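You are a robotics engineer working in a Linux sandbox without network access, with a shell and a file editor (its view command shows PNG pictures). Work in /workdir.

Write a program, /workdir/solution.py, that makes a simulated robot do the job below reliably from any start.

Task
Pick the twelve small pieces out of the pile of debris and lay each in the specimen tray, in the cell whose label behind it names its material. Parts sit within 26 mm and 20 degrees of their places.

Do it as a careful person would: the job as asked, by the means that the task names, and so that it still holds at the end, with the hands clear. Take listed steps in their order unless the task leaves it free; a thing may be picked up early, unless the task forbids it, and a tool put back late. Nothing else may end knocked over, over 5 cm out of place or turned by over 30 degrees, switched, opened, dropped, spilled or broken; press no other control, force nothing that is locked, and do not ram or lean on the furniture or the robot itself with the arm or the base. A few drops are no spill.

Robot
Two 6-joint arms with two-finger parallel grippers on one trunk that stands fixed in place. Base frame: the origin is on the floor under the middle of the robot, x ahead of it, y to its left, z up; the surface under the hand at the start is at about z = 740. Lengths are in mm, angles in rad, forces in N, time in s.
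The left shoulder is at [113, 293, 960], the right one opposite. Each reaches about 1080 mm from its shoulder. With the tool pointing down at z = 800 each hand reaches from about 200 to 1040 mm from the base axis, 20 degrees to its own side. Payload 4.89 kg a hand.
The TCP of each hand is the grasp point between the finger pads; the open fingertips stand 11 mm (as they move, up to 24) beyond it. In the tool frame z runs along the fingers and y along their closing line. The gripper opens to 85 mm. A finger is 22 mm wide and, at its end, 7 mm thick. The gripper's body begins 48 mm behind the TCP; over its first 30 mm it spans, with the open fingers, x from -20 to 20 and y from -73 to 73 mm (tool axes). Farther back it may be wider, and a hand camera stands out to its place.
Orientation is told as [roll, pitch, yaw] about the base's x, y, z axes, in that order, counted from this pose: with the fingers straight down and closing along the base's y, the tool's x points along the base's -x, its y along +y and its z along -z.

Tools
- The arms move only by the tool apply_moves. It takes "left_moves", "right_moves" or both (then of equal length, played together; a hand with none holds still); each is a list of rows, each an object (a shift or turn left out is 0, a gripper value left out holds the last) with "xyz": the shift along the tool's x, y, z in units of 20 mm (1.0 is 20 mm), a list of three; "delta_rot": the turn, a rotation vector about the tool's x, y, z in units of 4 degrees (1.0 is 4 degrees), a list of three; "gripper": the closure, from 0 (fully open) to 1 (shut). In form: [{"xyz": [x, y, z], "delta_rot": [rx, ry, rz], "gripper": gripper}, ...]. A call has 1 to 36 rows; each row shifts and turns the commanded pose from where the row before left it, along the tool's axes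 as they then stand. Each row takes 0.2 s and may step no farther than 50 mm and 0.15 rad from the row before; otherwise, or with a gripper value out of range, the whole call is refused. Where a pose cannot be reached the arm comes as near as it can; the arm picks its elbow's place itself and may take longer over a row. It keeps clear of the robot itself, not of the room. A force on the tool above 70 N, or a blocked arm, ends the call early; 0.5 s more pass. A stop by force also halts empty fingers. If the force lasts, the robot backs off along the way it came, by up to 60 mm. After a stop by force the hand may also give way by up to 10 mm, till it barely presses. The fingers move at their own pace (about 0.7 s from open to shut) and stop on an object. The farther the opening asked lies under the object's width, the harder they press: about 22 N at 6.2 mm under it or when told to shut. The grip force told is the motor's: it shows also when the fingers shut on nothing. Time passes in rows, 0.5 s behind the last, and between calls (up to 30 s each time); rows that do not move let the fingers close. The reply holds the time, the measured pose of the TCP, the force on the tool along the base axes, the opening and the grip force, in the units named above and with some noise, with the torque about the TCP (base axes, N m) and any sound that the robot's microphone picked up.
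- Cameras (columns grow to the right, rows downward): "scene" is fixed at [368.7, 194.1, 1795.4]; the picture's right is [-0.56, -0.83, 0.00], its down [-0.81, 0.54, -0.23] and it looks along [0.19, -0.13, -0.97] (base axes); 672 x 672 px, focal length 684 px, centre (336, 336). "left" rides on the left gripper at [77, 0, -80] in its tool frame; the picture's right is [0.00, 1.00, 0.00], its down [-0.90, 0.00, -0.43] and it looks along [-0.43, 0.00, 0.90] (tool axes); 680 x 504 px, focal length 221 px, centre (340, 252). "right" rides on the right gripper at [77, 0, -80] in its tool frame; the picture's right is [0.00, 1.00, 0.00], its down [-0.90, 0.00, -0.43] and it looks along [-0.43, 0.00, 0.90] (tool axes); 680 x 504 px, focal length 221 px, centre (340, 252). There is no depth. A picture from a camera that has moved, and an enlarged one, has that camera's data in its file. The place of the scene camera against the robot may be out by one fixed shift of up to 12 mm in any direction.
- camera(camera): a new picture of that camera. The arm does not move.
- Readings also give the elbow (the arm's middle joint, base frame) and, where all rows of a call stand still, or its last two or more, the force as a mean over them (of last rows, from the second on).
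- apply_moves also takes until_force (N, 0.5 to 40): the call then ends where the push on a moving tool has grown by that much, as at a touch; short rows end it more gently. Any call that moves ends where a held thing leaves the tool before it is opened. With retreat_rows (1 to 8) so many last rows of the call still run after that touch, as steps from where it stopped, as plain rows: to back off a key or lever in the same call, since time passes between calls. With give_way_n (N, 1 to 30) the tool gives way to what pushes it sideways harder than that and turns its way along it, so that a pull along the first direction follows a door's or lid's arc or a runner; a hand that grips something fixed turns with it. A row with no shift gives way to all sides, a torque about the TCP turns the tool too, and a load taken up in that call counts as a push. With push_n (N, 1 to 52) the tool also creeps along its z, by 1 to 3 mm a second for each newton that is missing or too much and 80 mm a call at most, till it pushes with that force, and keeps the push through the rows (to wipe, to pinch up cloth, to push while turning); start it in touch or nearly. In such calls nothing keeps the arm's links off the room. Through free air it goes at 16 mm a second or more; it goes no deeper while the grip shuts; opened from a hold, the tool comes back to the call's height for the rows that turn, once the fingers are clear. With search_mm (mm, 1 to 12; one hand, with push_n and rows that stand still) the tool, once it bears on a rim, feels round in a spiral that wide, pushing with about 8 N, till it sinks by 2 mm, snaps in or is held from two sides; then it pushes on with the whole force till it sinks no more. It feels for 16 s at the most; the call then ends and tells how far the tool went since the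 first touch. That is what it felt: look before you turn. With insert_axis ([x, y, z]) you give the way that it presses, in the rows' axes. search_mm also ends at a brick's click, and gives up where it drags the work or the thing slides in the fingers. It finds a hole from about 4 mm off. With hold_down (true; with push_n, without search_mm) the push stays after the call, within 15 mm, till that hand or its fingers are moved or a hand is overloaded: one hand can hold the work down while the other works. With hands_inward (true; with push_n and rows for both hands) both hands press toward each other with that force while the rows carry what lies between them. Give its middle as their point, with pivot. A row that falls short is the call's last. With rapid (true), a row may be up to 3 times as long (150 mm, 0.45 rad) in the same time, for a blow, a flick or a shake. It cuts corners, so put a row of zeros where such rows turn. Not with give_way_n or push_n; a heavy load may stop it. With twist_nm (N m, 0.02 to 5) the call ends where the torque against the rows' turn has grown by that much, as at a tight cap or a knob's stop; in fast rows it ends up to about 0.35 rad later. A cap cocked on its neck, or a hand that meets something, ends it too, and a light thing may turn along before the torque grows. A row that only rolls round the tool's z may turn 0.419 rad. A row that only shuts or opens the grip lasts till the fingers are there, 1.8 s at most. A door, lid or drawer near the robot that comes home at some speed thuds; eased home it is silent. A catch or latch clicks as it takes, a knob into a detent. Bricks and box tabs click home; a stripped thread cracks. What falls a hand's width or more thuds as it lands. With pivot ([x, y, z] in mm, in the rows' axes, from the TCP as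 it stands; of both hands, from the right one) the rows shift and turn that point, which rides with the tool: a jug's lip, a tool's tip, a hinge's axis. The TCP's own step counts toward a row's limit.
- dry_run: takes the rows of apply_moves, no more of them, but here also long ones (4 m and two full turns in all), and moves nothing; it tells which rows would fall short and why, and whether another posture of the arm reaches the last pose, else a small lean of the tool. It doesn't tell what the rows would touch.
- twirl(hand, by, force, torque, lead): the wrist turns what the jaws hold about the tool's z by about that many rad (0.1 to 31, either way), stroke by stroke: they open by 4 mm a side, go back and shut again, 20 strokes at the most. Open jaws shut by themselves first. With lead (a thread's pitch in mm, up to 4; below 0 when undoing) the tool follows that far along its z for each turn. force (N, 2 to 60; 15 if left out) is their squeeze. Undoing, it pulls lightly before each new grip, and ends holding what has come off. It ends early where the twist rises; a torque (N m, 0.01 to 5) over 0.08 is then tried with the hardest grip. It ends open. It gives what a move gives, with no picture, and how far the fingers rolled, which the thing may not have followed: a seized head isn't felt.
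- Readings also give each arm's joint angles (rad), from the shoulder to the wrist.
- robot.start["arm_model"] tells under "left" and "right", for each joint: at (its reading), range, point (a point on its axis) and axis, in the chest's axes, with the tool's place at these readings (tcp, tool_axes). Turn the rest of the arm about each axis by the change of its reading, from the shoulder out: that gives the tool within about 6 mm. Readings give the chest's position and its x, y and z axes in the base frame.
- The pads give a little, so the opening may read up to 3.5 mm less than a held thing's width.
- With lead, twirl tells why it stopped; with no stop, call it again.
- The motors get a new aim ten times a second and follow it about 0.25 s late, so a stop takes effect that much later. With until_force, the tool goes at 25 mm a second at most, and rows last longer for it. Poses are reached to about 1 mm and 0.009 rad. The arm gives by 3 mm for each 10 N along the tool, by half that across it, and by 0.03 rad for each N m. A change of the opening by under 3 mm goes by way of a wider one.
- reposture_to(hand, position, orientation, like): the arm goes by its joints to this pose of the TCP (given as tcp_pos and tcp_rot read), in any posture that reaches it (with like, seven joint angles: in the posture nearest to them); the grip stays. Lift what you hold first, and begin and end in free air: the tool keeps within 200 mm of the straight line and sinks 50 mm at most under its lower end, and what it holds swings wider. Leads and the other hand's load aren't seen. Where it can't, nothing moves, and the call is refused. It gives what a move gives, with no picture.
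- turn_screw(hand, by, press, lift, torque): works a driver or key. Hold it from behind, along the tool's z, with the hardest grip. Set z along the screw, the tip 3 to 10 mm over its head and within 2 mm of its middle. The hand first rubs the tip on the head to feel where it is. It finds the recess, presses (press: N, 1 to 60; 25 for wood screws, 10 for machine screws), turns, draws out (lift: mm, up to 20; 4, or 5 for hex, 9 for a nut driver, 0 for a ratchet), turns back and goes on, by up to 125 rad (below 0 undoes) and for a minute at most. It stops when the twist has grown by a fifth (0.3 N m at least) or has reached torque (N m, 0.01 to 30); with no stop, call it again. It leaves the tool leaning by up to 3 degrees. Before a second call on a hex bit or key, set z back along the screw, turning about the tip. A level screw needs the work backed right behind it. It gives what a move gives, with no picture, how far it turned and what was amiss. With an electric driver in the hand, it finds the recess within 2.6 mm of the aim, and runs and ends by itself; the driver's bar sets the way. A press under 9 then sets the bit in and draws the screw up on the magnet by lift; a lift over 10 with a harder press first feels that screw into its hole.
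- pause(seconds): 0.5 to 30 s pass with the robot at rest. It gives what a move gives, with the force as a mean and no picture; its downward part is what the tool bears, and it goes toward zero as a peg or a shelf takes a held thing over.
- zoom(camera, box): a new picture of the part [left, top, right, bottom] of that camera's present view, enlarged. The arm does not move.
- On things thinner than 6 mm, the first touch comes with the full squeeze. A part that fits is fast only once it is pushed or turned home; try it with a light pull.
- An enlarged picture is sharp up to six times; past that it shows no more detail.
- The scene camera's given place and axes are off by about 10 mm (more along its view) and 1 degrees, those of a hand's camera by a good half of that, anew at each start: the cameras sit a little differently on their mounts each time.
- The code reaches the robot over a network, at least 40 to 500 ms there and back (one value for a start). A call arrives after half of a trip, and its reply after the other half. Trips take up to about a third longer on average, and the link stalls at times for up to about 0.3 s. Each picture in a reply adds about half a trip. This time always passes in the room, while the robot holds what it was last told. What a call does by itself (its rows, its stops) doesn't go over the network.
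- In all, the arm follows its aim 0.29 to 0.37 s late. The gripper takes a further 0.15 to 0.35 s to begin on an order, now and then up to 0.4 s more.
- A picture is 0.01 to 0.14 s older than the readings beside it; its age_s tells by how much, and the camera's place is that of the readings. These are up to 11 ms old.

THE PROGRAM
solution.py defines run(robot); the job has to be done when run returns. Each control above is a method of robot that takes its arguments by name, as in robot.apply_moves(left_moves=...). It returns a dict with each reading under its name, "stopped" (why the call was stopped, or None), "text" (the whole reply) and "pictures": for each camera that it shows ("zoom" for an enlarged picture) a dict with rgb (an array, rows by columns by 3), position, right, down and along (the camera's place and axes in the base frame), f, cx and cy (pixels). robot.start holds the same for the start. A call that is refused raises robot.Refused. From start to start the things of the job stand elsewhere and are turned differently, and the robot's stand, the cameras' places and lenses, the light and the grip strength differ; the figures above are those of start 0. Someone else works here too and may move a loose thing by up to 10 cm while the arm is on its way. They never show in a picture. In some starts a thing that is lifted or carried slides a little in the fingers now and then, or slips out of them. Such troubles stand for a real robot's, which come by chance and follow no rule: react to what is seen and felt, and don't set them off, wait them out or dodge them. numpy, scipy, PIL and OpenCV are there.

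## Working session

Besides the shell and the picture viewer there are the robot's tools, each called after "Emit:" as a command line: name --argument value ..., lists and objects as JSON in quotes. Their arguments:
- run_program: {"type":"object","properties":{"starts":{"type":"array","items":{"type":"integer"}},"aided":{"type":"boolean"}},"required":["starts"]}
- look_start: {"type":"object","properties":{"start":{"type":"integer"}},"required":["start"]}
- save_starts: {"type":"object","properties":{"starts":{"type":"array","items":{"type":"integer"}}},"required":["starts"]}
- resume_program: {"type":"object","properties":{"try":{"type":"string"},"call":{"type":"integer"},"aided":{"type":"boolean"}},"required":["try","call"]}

Start 0 reads:
t: 0.0
left_tcp_pos: [542.6, 477.0, 990.5]
left_tcp_rot: [0.0, 0.0, 0.0]
left_ft_force: [0.7, 0.3, -0.4]
left_wrist_torque: [-0.01, 0.0, 0.0]
left_grip_width: 85.3
left_grasp_force: 0.1
left_joint angles: [-0.396, 0.014, 0.0, 1.957, 1.97, 1.571, -0.396]
left_elbow: [65.0, 413.7, 1385.8]
right_tcp_pos: [591.2, -67.2, 983.2]
right_tcp_rot: [0.0, 0.0, 0.0]
right_ft_force: [0.1, -0.4, 0.0]
right_wrist_torque: [0.01, -0.01, 0.0]
right_grip_width: 85.0
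right_grasp_force: 0.1
right_joint angles: [0.375, 0.37, 0.0, 1.541, 1.911, 1.571, 0.375]
right_elbow: [199.6, -360.2, 1355.2]
chest position: [-0.0, -0.1, 960.2]
chest axes: [[1.0, 0.0, 0.0], [0.0, 1.0, 0.0], [0.0, 0.0, 1.0]]
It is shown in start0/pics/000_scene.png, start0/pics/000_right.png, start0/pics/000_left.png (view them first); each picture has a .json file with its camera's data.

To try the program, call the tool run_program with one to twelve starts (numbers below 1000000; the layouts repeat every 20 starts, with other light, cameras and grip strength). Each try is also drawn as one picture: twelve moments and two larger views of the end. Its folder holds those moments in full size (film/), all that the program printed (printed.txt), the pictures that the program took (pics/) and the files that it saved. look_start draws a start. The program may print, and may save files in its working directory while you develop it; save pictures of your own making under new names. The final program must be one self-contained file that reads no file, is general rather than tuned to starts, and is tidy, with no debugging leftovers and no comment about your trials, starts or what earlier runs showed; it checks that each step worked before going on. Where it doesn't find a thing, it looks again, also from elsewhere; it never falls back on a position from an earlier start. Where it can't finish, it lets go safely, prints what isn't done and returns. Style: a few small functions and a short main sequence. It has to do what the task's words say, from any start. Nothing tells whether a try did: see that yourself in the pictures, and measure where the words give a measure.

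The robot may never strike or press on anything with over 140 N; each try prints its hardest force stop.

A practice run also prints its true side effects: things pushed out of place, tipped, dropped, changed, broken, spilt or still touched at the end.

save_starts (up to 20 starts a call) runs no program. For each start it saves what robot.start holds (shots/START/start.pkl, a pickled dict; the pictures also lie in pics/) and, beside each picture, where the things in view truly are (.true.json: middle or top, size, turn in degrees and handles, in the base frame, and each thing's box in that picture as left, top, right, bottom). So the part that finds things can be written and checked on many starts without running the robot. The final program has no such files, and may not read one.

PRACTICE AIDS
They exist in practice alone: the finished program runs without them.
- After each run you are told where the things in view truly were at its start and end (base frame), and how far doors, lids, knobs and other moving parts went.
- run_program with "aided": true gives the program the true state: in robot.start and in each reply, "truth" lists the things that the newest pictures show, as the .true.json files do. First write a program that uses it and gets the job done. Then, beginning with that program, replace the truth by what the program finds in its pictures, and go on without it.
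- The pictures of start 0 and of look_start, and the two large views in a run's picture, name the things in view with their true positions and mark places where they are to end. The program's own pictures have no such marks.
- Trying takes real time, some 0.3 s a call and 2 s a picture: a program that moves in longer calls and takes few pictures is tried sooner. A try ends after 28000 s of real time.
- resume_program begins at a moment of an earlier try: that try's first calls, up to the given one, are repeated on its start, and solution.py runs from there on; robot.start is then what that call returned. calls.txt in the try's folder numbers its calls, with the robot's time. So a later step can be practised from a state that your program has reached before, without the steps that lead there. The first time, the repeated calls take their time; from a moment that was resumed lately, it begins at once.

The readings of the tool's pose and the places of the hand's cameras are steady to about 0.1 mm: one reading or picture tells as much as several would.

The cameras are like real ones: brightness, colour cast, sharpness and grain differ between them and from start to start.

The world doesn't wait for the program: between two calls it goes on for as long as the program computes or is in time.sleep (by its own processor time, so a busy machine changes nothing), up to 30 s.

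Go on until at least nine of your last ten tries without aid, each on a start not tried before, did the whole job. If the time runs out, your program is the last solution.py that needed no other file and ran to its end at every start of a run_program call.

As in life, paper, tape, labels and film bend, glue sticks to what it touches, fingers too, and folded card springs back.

```bash
cd /workdir; ls -laR . | head -50; cat start0/pics/*.json; nproc; free -g; python3 -V; pip list 2>/dev/null
```

```text
.:
total 16
drwxr-xr-x  4 agent agent 4096 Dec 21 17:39 .
drwxr-xr-x 22 root  root  4096 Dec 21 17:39 ..
drwxr-xr-x  2 agent agent 4096 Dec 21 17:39 pics
drwxr-xr-x  3 agent agent 4096 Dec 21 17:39 start0

./pics:
total 8
drwxr-xr-x 2 agent agent 4096 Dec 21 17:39 .
drwxr-xr-x 4 agent agent 4096 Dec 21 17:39 ..

./start0:
total 12
drwxr-xr-x 3 agent agent 4096 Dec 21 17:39 .
drwxr-xr-x 4 agent agent 4096 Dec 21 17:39 ..
drwxr-xr-x 2 agent agent 4096 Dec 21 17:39 pics

./start0/pics:
total 1768
drwxr-xr-x 2 agent agent   4096 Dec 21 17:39 .
drwxr-xr-x 3 agent agent   4096 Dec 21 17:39 ..
-rw-r--r-- 1 agent agent    195 Jan  1  1970 000_left.json
-rw-r--r-- 1 agent agent 515913 Jan  1  1970 000_left.png
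-rw-r--r-- 1 agent agent    194 Jan  1  1970 000_right.json
-rw-r--r-- 1 agent agent 531053 Jan  1  1970 000_right.png
-rw-r--r-- 1 agent agent    195 Jan  1  1970 000_scene.json
-rw-r--r-- 1 agent agent 737426 Jan  1  1970 000_scene.png
{"position": [465.7, 477.2, 1070.5], "right": [0.0006, 1.0, -0.0002], "down": [0.9023, -0.0004, 0.4312], "along": [0.4312, -0.0004, -0.9023], "f": 221.4, "cx": 340.0, "cy": 252.0, "age_s": 0.032}{"position": [514.3, -67.1, 1063.0], "right": [0.0001, 1.0, -0.0006], "down": [0.9024, 0.0001, 0.4309], "along": [0.4309, -0.0005, -0.9024], "f": 221.4, "cx": 340.0, "cy": 252.0, "age_s": 0.039}{"position": [368.7, 194.1, 1795.4], "right": [-0.557, -0.8305, 0.0], "down": [-0.8091, 0.5427, -0.2252], "along": [0.187, -0.1255, -0.9743], "f": 684.2, "cx": 336.0, "cy": 336.0, "age_s": 0.025}2
               total        used        free      shared  buff/cache   available
Mem:               3           0           3           0           0           3
Swap:              0           0           0
Python 3.13.15
```

View /workdir/start0/pics/000_scene.png

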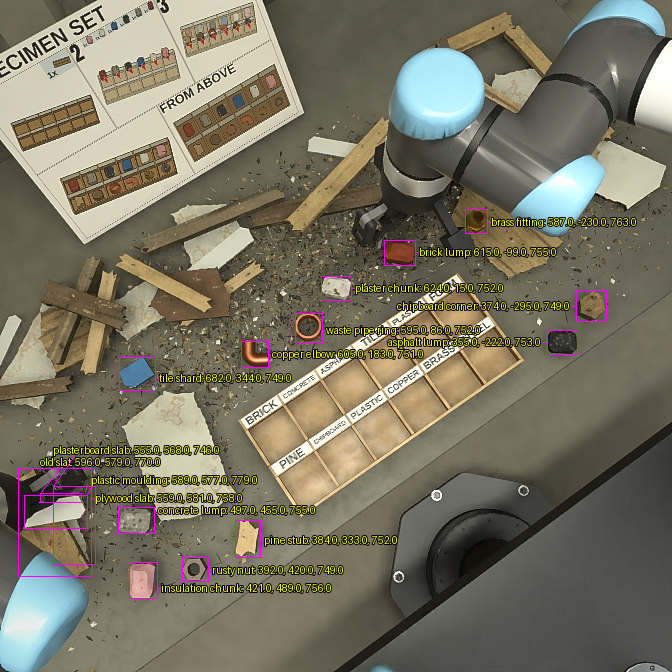

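View /workdir/start0/pics/000_right.png

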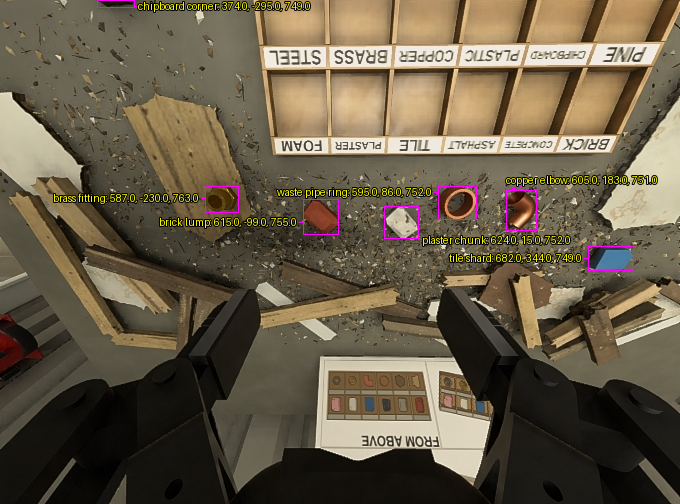

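View /workdir/start0/pics/000_left.png

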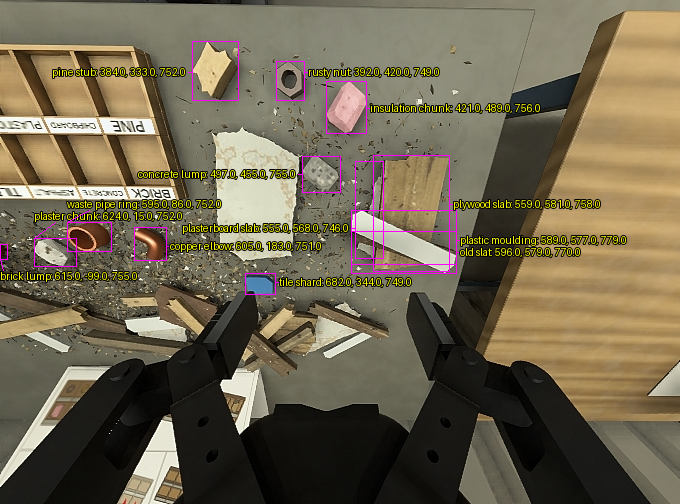

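Emit:
save_starts --starts '[0,1,2,3,4,5,6,7,8,9,10,11,12,13,14,15,16,17,18,19]'

```text
shots/0: start.pkl, pics/000_scene.true.json, pics/000_right.true.json, pics/000_left.true.json
shots/1: start.pkl, pics/000_scene.true.json, pics/000_right.true.json, pics/000_left.true.json
shots/2: start.pkl, pics/000_scene.true.json, pics/000_right.true.json, pics/000_left.true.json
shots/3: start.pkl, pics/000_scene.true.json, pics/000_right.true.json, pics/000_left.true.json
shots/4: start.pkl, pics/000_scene.true.json, pics/000_right.true.json, pics/000_left.true.json
shots/5: start.pkl, pics/000_scene.true.json, pics/000_right.true.json, pics/000_left.true.json
shots/6: start.pkl, pics/000_scene.true.json, pics/000_right.true.json, pics/000_left.true.json
shots/7: start.pkl, pics/000_scene.true.json, pics/000_right.true.json, pics/000_left.true.json
shots/8: start.pkl, pics/000_scene.true.json, pics/000_right.true.json, pics/000_left.true.json
shots/9: start.pkl, pics/000_scene.true.json, pics/000_right.true.json, pics/000_left.true.json
shots/10: start.pkl, pics/000_scene.true.json, pics/000_right.true.json, pics/000_left.true.json
shots/11: start.pkl, pics/000_scene.true.json, pics/000_right.true.json, pics/000_left.true.json
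shots/12: start.pkl, pics/000_scene.true.json, pics/000_right.true.json, pics/000_left.true.json
shots/13: start.pkl, pics/000_scene.true.json, pics/000_right.true.json, pics/000_left.true.json
shots/14: start.pkl, pics/000_scene.true.json, pics/000_right.true.json, pics/000_left.true.json
shots/15: start.pkl, pics/000_scene.true.json, pics/000_right.true.json, pics/000_left.true.json
shots/16: start.pkl, pics/000_scene.true.json, pics/000_right.true.json, pics/000_left.true.json
shots/17: start.pkl, pics/000_scene.true.json, pics/000_right.true.json, pics/000_left.true.json
shots/18: start.pkl, pics/000_scene.true.json, pics/000_right.true.json, pics/000_left.true.json
shots/19: start.pkl, pics/000_scene.true.json, pics/000_right.true.json, pics/000_left.true.json
```

```bash
cd /workdir; ls -R shots/0; cat shots/0/pics/000_scene.true.json; echo; python3 -c "
import pickle
s=pickle.load(open('shots/0/start.pkl','rb'))
for k,v in s.items():
    if k=='pictures':
        for c,p in v.items(): print(c,{a:(b.shape if a=='rgb' else b) for a,b in p.items()})
    else: print(k,':',v)
"
```

```text
shots/0:
pics
start.pkl

shots/0/pics:
000_left.json
000_left.png
000_left.true.json
000_right.json
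000_right.png
000_right.true.json
000_scene.json
000_scene.png
000_scene.true.json
{"time_s": 0.0, "things": [{"name": "brick lump", "centre": [615.0, -99.0, 755.0], "size": [49.0, 32.0, 30.0], "yaw": -135.0, "tilt": 0, "foot_top_z": [740.0, 770.0], "box": [384, 240, 415, 265]}, {"name": "concrete lump", "centre": [497.0, 455.0, 755.0], "size": [46.0, 35.0, 30.0], "yaw": -127.0, "tilt": 0, "foot_top_z": [740.0, 770.0], "box": [118, 507, 154, 533]}, {"name": "asphalt lump", "centre": [355.0, -222.0, 753.0], "size": [43.0, 34.0, 26.0], "yaw": -127.0, "tilt": 0, "foot_top_z": [740.0, 766.0], "box": [547, 330, 577, 354]}, {"name": "tile shard", "centre": [682.0, 344.0, 749.0], "size": [46.0, 34.0, 18.0], "yaw": 90.0, "tilt": 0, "foot_top_z": [740.0, 758.0], "box": [119, 357, 155, 390]}, {"name": "plaster chunk", "centre": [624.0, 15.0, 752.0], "size": [44.0, 32.0, 23.0], "yaw": 44.0, "tilt": 0, "foot_top_z": [740.0, 763.0], "box": [321, 276, 351, 300]}, {"name": "insulation chunk", "centre": [421.0, 489.0, 756.0], "size": [48.0, 37.0, 32.0], "yaw": 147.0, "tilt": 0, "foot_top_z": [740.0, 772.0], "box": [129, 562, 157, 598]}, {"name": "pine stub", "centre": [384.0, 333.0, 752.0], "size": [52.0, 28.0, 24.0], "yaw": -42.0, "tilt": 0, "foot_top_z": [740.0, 764.0], "box": [235, 520, 260, 557]}, {"name": "chipboard corner", "centre": [374.0, -295.0, 749.0], "size": [46.0, 37.0, 19.0], "yaw": 94.0, "tilt": 0, "foot_top_z": [740.0, 759.0], "box": [576, 290, 606, 321]}, {"name": "waste pipe ring", "centre": [595.0, 86.0, 752.0], "size": [40.0, 40.0, 24.0], "yaw": -67.0, "tilt": 0, "foot_top_z": [740.0, 764.0], "box": [295, 313, 322, 342]}, {"name": "copper elbow", "centre": [605.0, 183.0, 751.0], "size": [48.0, 46.0, 31.0], "yaw": 148.0, "tilt": 0, "foot_top_z": [736.0, 766.0], "box":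 [241, 341, 268, 367]}, {"name": "brass fitting", "centre": [587.0, -230.0, 763.0], "size": [35.0, 30.0, 28.0], "yaw": 118.0, "tilt": 0, "foot_top_z": [749.0, 777.0], "box": [465, 209, 487, 233]}, {"name": "rusty nut", "centre": [392.0, 420.0, 749.0], "size": [30.0, 35.0, 18.0], "yaw": -92.0, "tilt": 0, "foot_top_z": [740.0, 758.0], "box": [182, 557, 208, 581]}, {"name": "plastic moulding", "centre": [589.0, 577.0, 779.0], "size": [177.0, 32.0, 6.0], "yaw": -115.0, "tilt": 0, "foot_top_z": [776.0, 782.0], "box": [24, 495, 87, 528]}, {"name": "old slat", "centre": [596.0, 579.0, 770.0], "size": [168.0, 35.0, 12.0], "yaw": -109.0, "tilt": 0, "foot_top_z": [764.0, 776.0], "box": [40, 493, 81, 502]}, {"name": "plywood slab", "centre": [559.0, 581.0, 758.0], "size": [176.0, 84.0, 12.0], "yaw": -1.0, "tilt": 0, "foot_top_z": [752.0, 764.0], "box": [18, 468, 91, 576]}, {"name": "plasterboard slab", "centre": [555.0, 568.0, 746.0], "size": [160.0, 94.0, 12.0], "yaw": -13.0, "tilt": 0, "foot_top_z": [740.0, 752.0], "box": [53, 486, 95, 564]}]}
stopped : None
text : t: 0.0
left_tcp_pos: [542.6, 477.0, 990.5]
left_tcp_rot: [0.0, 0.0, 0.0]
left_ft_force: [0.7, 0.3, -0.4]
left_wrist_torque: [-0.01, 0.0, 0.0]
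left_grip_width: 85.3
left_grasp_force: 0.1
left_joint angles: [-0.396, 0.014, 0.0, 1.957, 1.97, 1.571, -0.396]
left_elbow: [65.0, 413.7, 1385.8]
right_tcp_pos: [591.2, -67.2, 983.2]
right_tcp_rot: [0.0, 0.0, 0.0]
right_ft_force: [0.1, -0.4, 0.0]
right_wrist_torque: [0.01, -0.01, 0.0]
right_grip_width: 85.0
right_grasp_force: 0.1
right_joint angles: [0.375, 0.37, 0.0, 1.541, 1.911, 1.571, 0.375]
right_elbow: [199.6, -360.2, 1355.2]
chest position: [-0.0, -0.1, 960.2]
chest axes: [[1.0, 0.0, 0.0], [0.0, 1.0, 0.0], [0.0, 0.0, 1.0]]
t : 0.0
left_tcp_pos : [542.6, 477.0, 990.5]
left_tcp_rot : [0.0, 0.0, 0.0]
left_ft_force : [0.7, 0.3, -0.4]
left_wrist_torque : [-0.01, 0.0, 0.0]
left_grip_width : 85.3
left_grasp_force : 0.1
left_joint angles : [-0.396, 0.014, 0.0, 1.957, 1.97, 1.571, -0.396]
left_elbow : [65.0, 413.7, 1385.8]
right_tcp_pos : [591.2, -67.2, 983.2]
right_tcp_rot : [0.0, 0.0, 0.0]
right_ft_force : [0.1, -0.4, 0.0]
right_wrist_torque : [0.01, -0.01, 0.0]
right_grip_width : 85.0
right_grasp_force : 0.1
right_joint angles : [0.375, 0.37, 0.0, 1.541, 1.911, 1.571, 0.375]
right_elbow : [199.6, -360.2, 1355.2]
chest position : [-0.0, -0.1, 960.2]
chest axes : [[1.0, 0.0, 0.0], [0.0, 1.0, 0.0], [0.0, 0.0, 1.0]]
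scene {'position': array([ 368.7,  194.1, 1795.4]), 'right': array([-0.557 , -0.8305,  0.    ]), 'down': array([-0.8091,  0.5427, -0.2252]), 'along': array([ 0.187 , -0.1255, -0.9743]), 'f': 684.2, 'cx': 336.0, 'cy': 336.0, 'age_s': 0.025, 'rgb': (672, 672, 3)}
right {'position': array([ 514.3,  -67.1, 1063. ]), 'right': array([ 1.e-04,  1.e+00, -6.e-04]), 'down': array([9.024e-01, 1.000e-04, 4.309e-01]), 'along': array([ 4.309e-01, -5.000e-04, -9.024e-01]), 'f': 221.4, 'cx': 340.0, 'cy': 252.0, 'age_s': 0.039, 'rgb': (504, 680, 3)}
left {'position': array([ 465.7,  477.2, 1070.5]), 'right': array([ 6.e-04,  1.e+00, -2.e-04]), 'down': array([ 9.023e-01, -4.000e-04,  4.312e-01]), 'along': array([ 4.312e-01, -4.000e-04, -9.023e-01]), 'f': 221.4, 'cx': 340.0, 'cy': 252.0, 'age_s': 0.032, 'rgb': (504, 680, 3)}
arm_model : {'left': {'at': [-0.39689, 0.01431, 0.0, 1.95617, 1.97048, 1.5708, -0.39671], 'range': [[-2.96706, 2.96706], [-1.65806, 1.95477], [0.0, 0.0], [0.03491, 2.86234], [-1.15192, 4.76475], [-2.96706, 2.96706], [-3.05433, 3.05433]], 'point': [[60.0, 420.0, 0.0], [113.3, 292.7, 0.0], [113.3, 292.7, 0.0], [68.3, 415.9, 425.0], [401.3, 555.5, 272.4], [450.4, 438.3, 272.4], [542.7, 477.0, 172.5]], 'axis': [[0.0, 0.0, -1.0], [-0.3865, 0.9223, 0.0], [0.0, 0.0, 0.0], [-0.3865, 0.9223, 0.0], [0.3865, -0.9223, 0.0], [0.9223, 0.3865, 0.0001], [-0.0001, 0.0, 1.0]], 'slides': [False, False, False, False, False, False, False], 'tcp': [542.7, 477.0, 30.4], 'tool_axes': [[-1.0, 0.0, -0.0001], [0.0, 1.0, 0.0], [0.0001, 0.0, -1.0]]}, 'right': {'at': [0.37455, 0.37071, 0.0, 1.54043, 1.91114, 1.5708, 0.37455], 'range': [[-2.96706, 2.96706], [-1.65806, 1.95477], [0.0, 0.0], [0.03491, 2.86234], [-1.15192, 4.76475], [-2.96706, 2.96706], [-3.05433, 3.05433]], 'point': [[60.0, -420.0, 0.0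], [9.5, -291.6, 0.0], [9.5, -291.6, 0.0], [200.7, -357.2, 396.1], [544.6, -222.0, 265.3], [498.2, -103.8, 265.3], [591.2, -67.2, 165.3]], 'axis': [[0.0, 0.0, 1.0], [-0.3659, 0.9307, 0.0], [0.0, 0.0, 0.0], [-0.3659, 0.9307, 0.0], [0.3659, -0.9307, 0.0], [-0.9307, -0.3659, 0.0], [0.0, 0.0, -1.0]], 'slides': [False, False, False, False, False, False, False], 'tcp': [591.2, -67.2, 23.2], 'tool_axes': [[-1.0, -0.0001, 0.0], [-0.0001, 1.0, 0.0], [0.0, 0.0, -1.0]]}}
```

```bash
cd /workdir; mkdir -p dev; python3 -c "
import pickle,numpy as np,cv2
for g in range(5):
    ims=[pickle.load(open(f'shots/{i}/start.pkl','rb'))['pictures']['scene']['rgb'] for i in range(4*g,4*g+4)]
    im=np.vstack([np.hstack(ims[:2]),np.hstack(ims[2:])])
    cv2.imwrite(f'dev/sc{g}.png',im[:,:,::-1])
"
```

```text
(no output)
```

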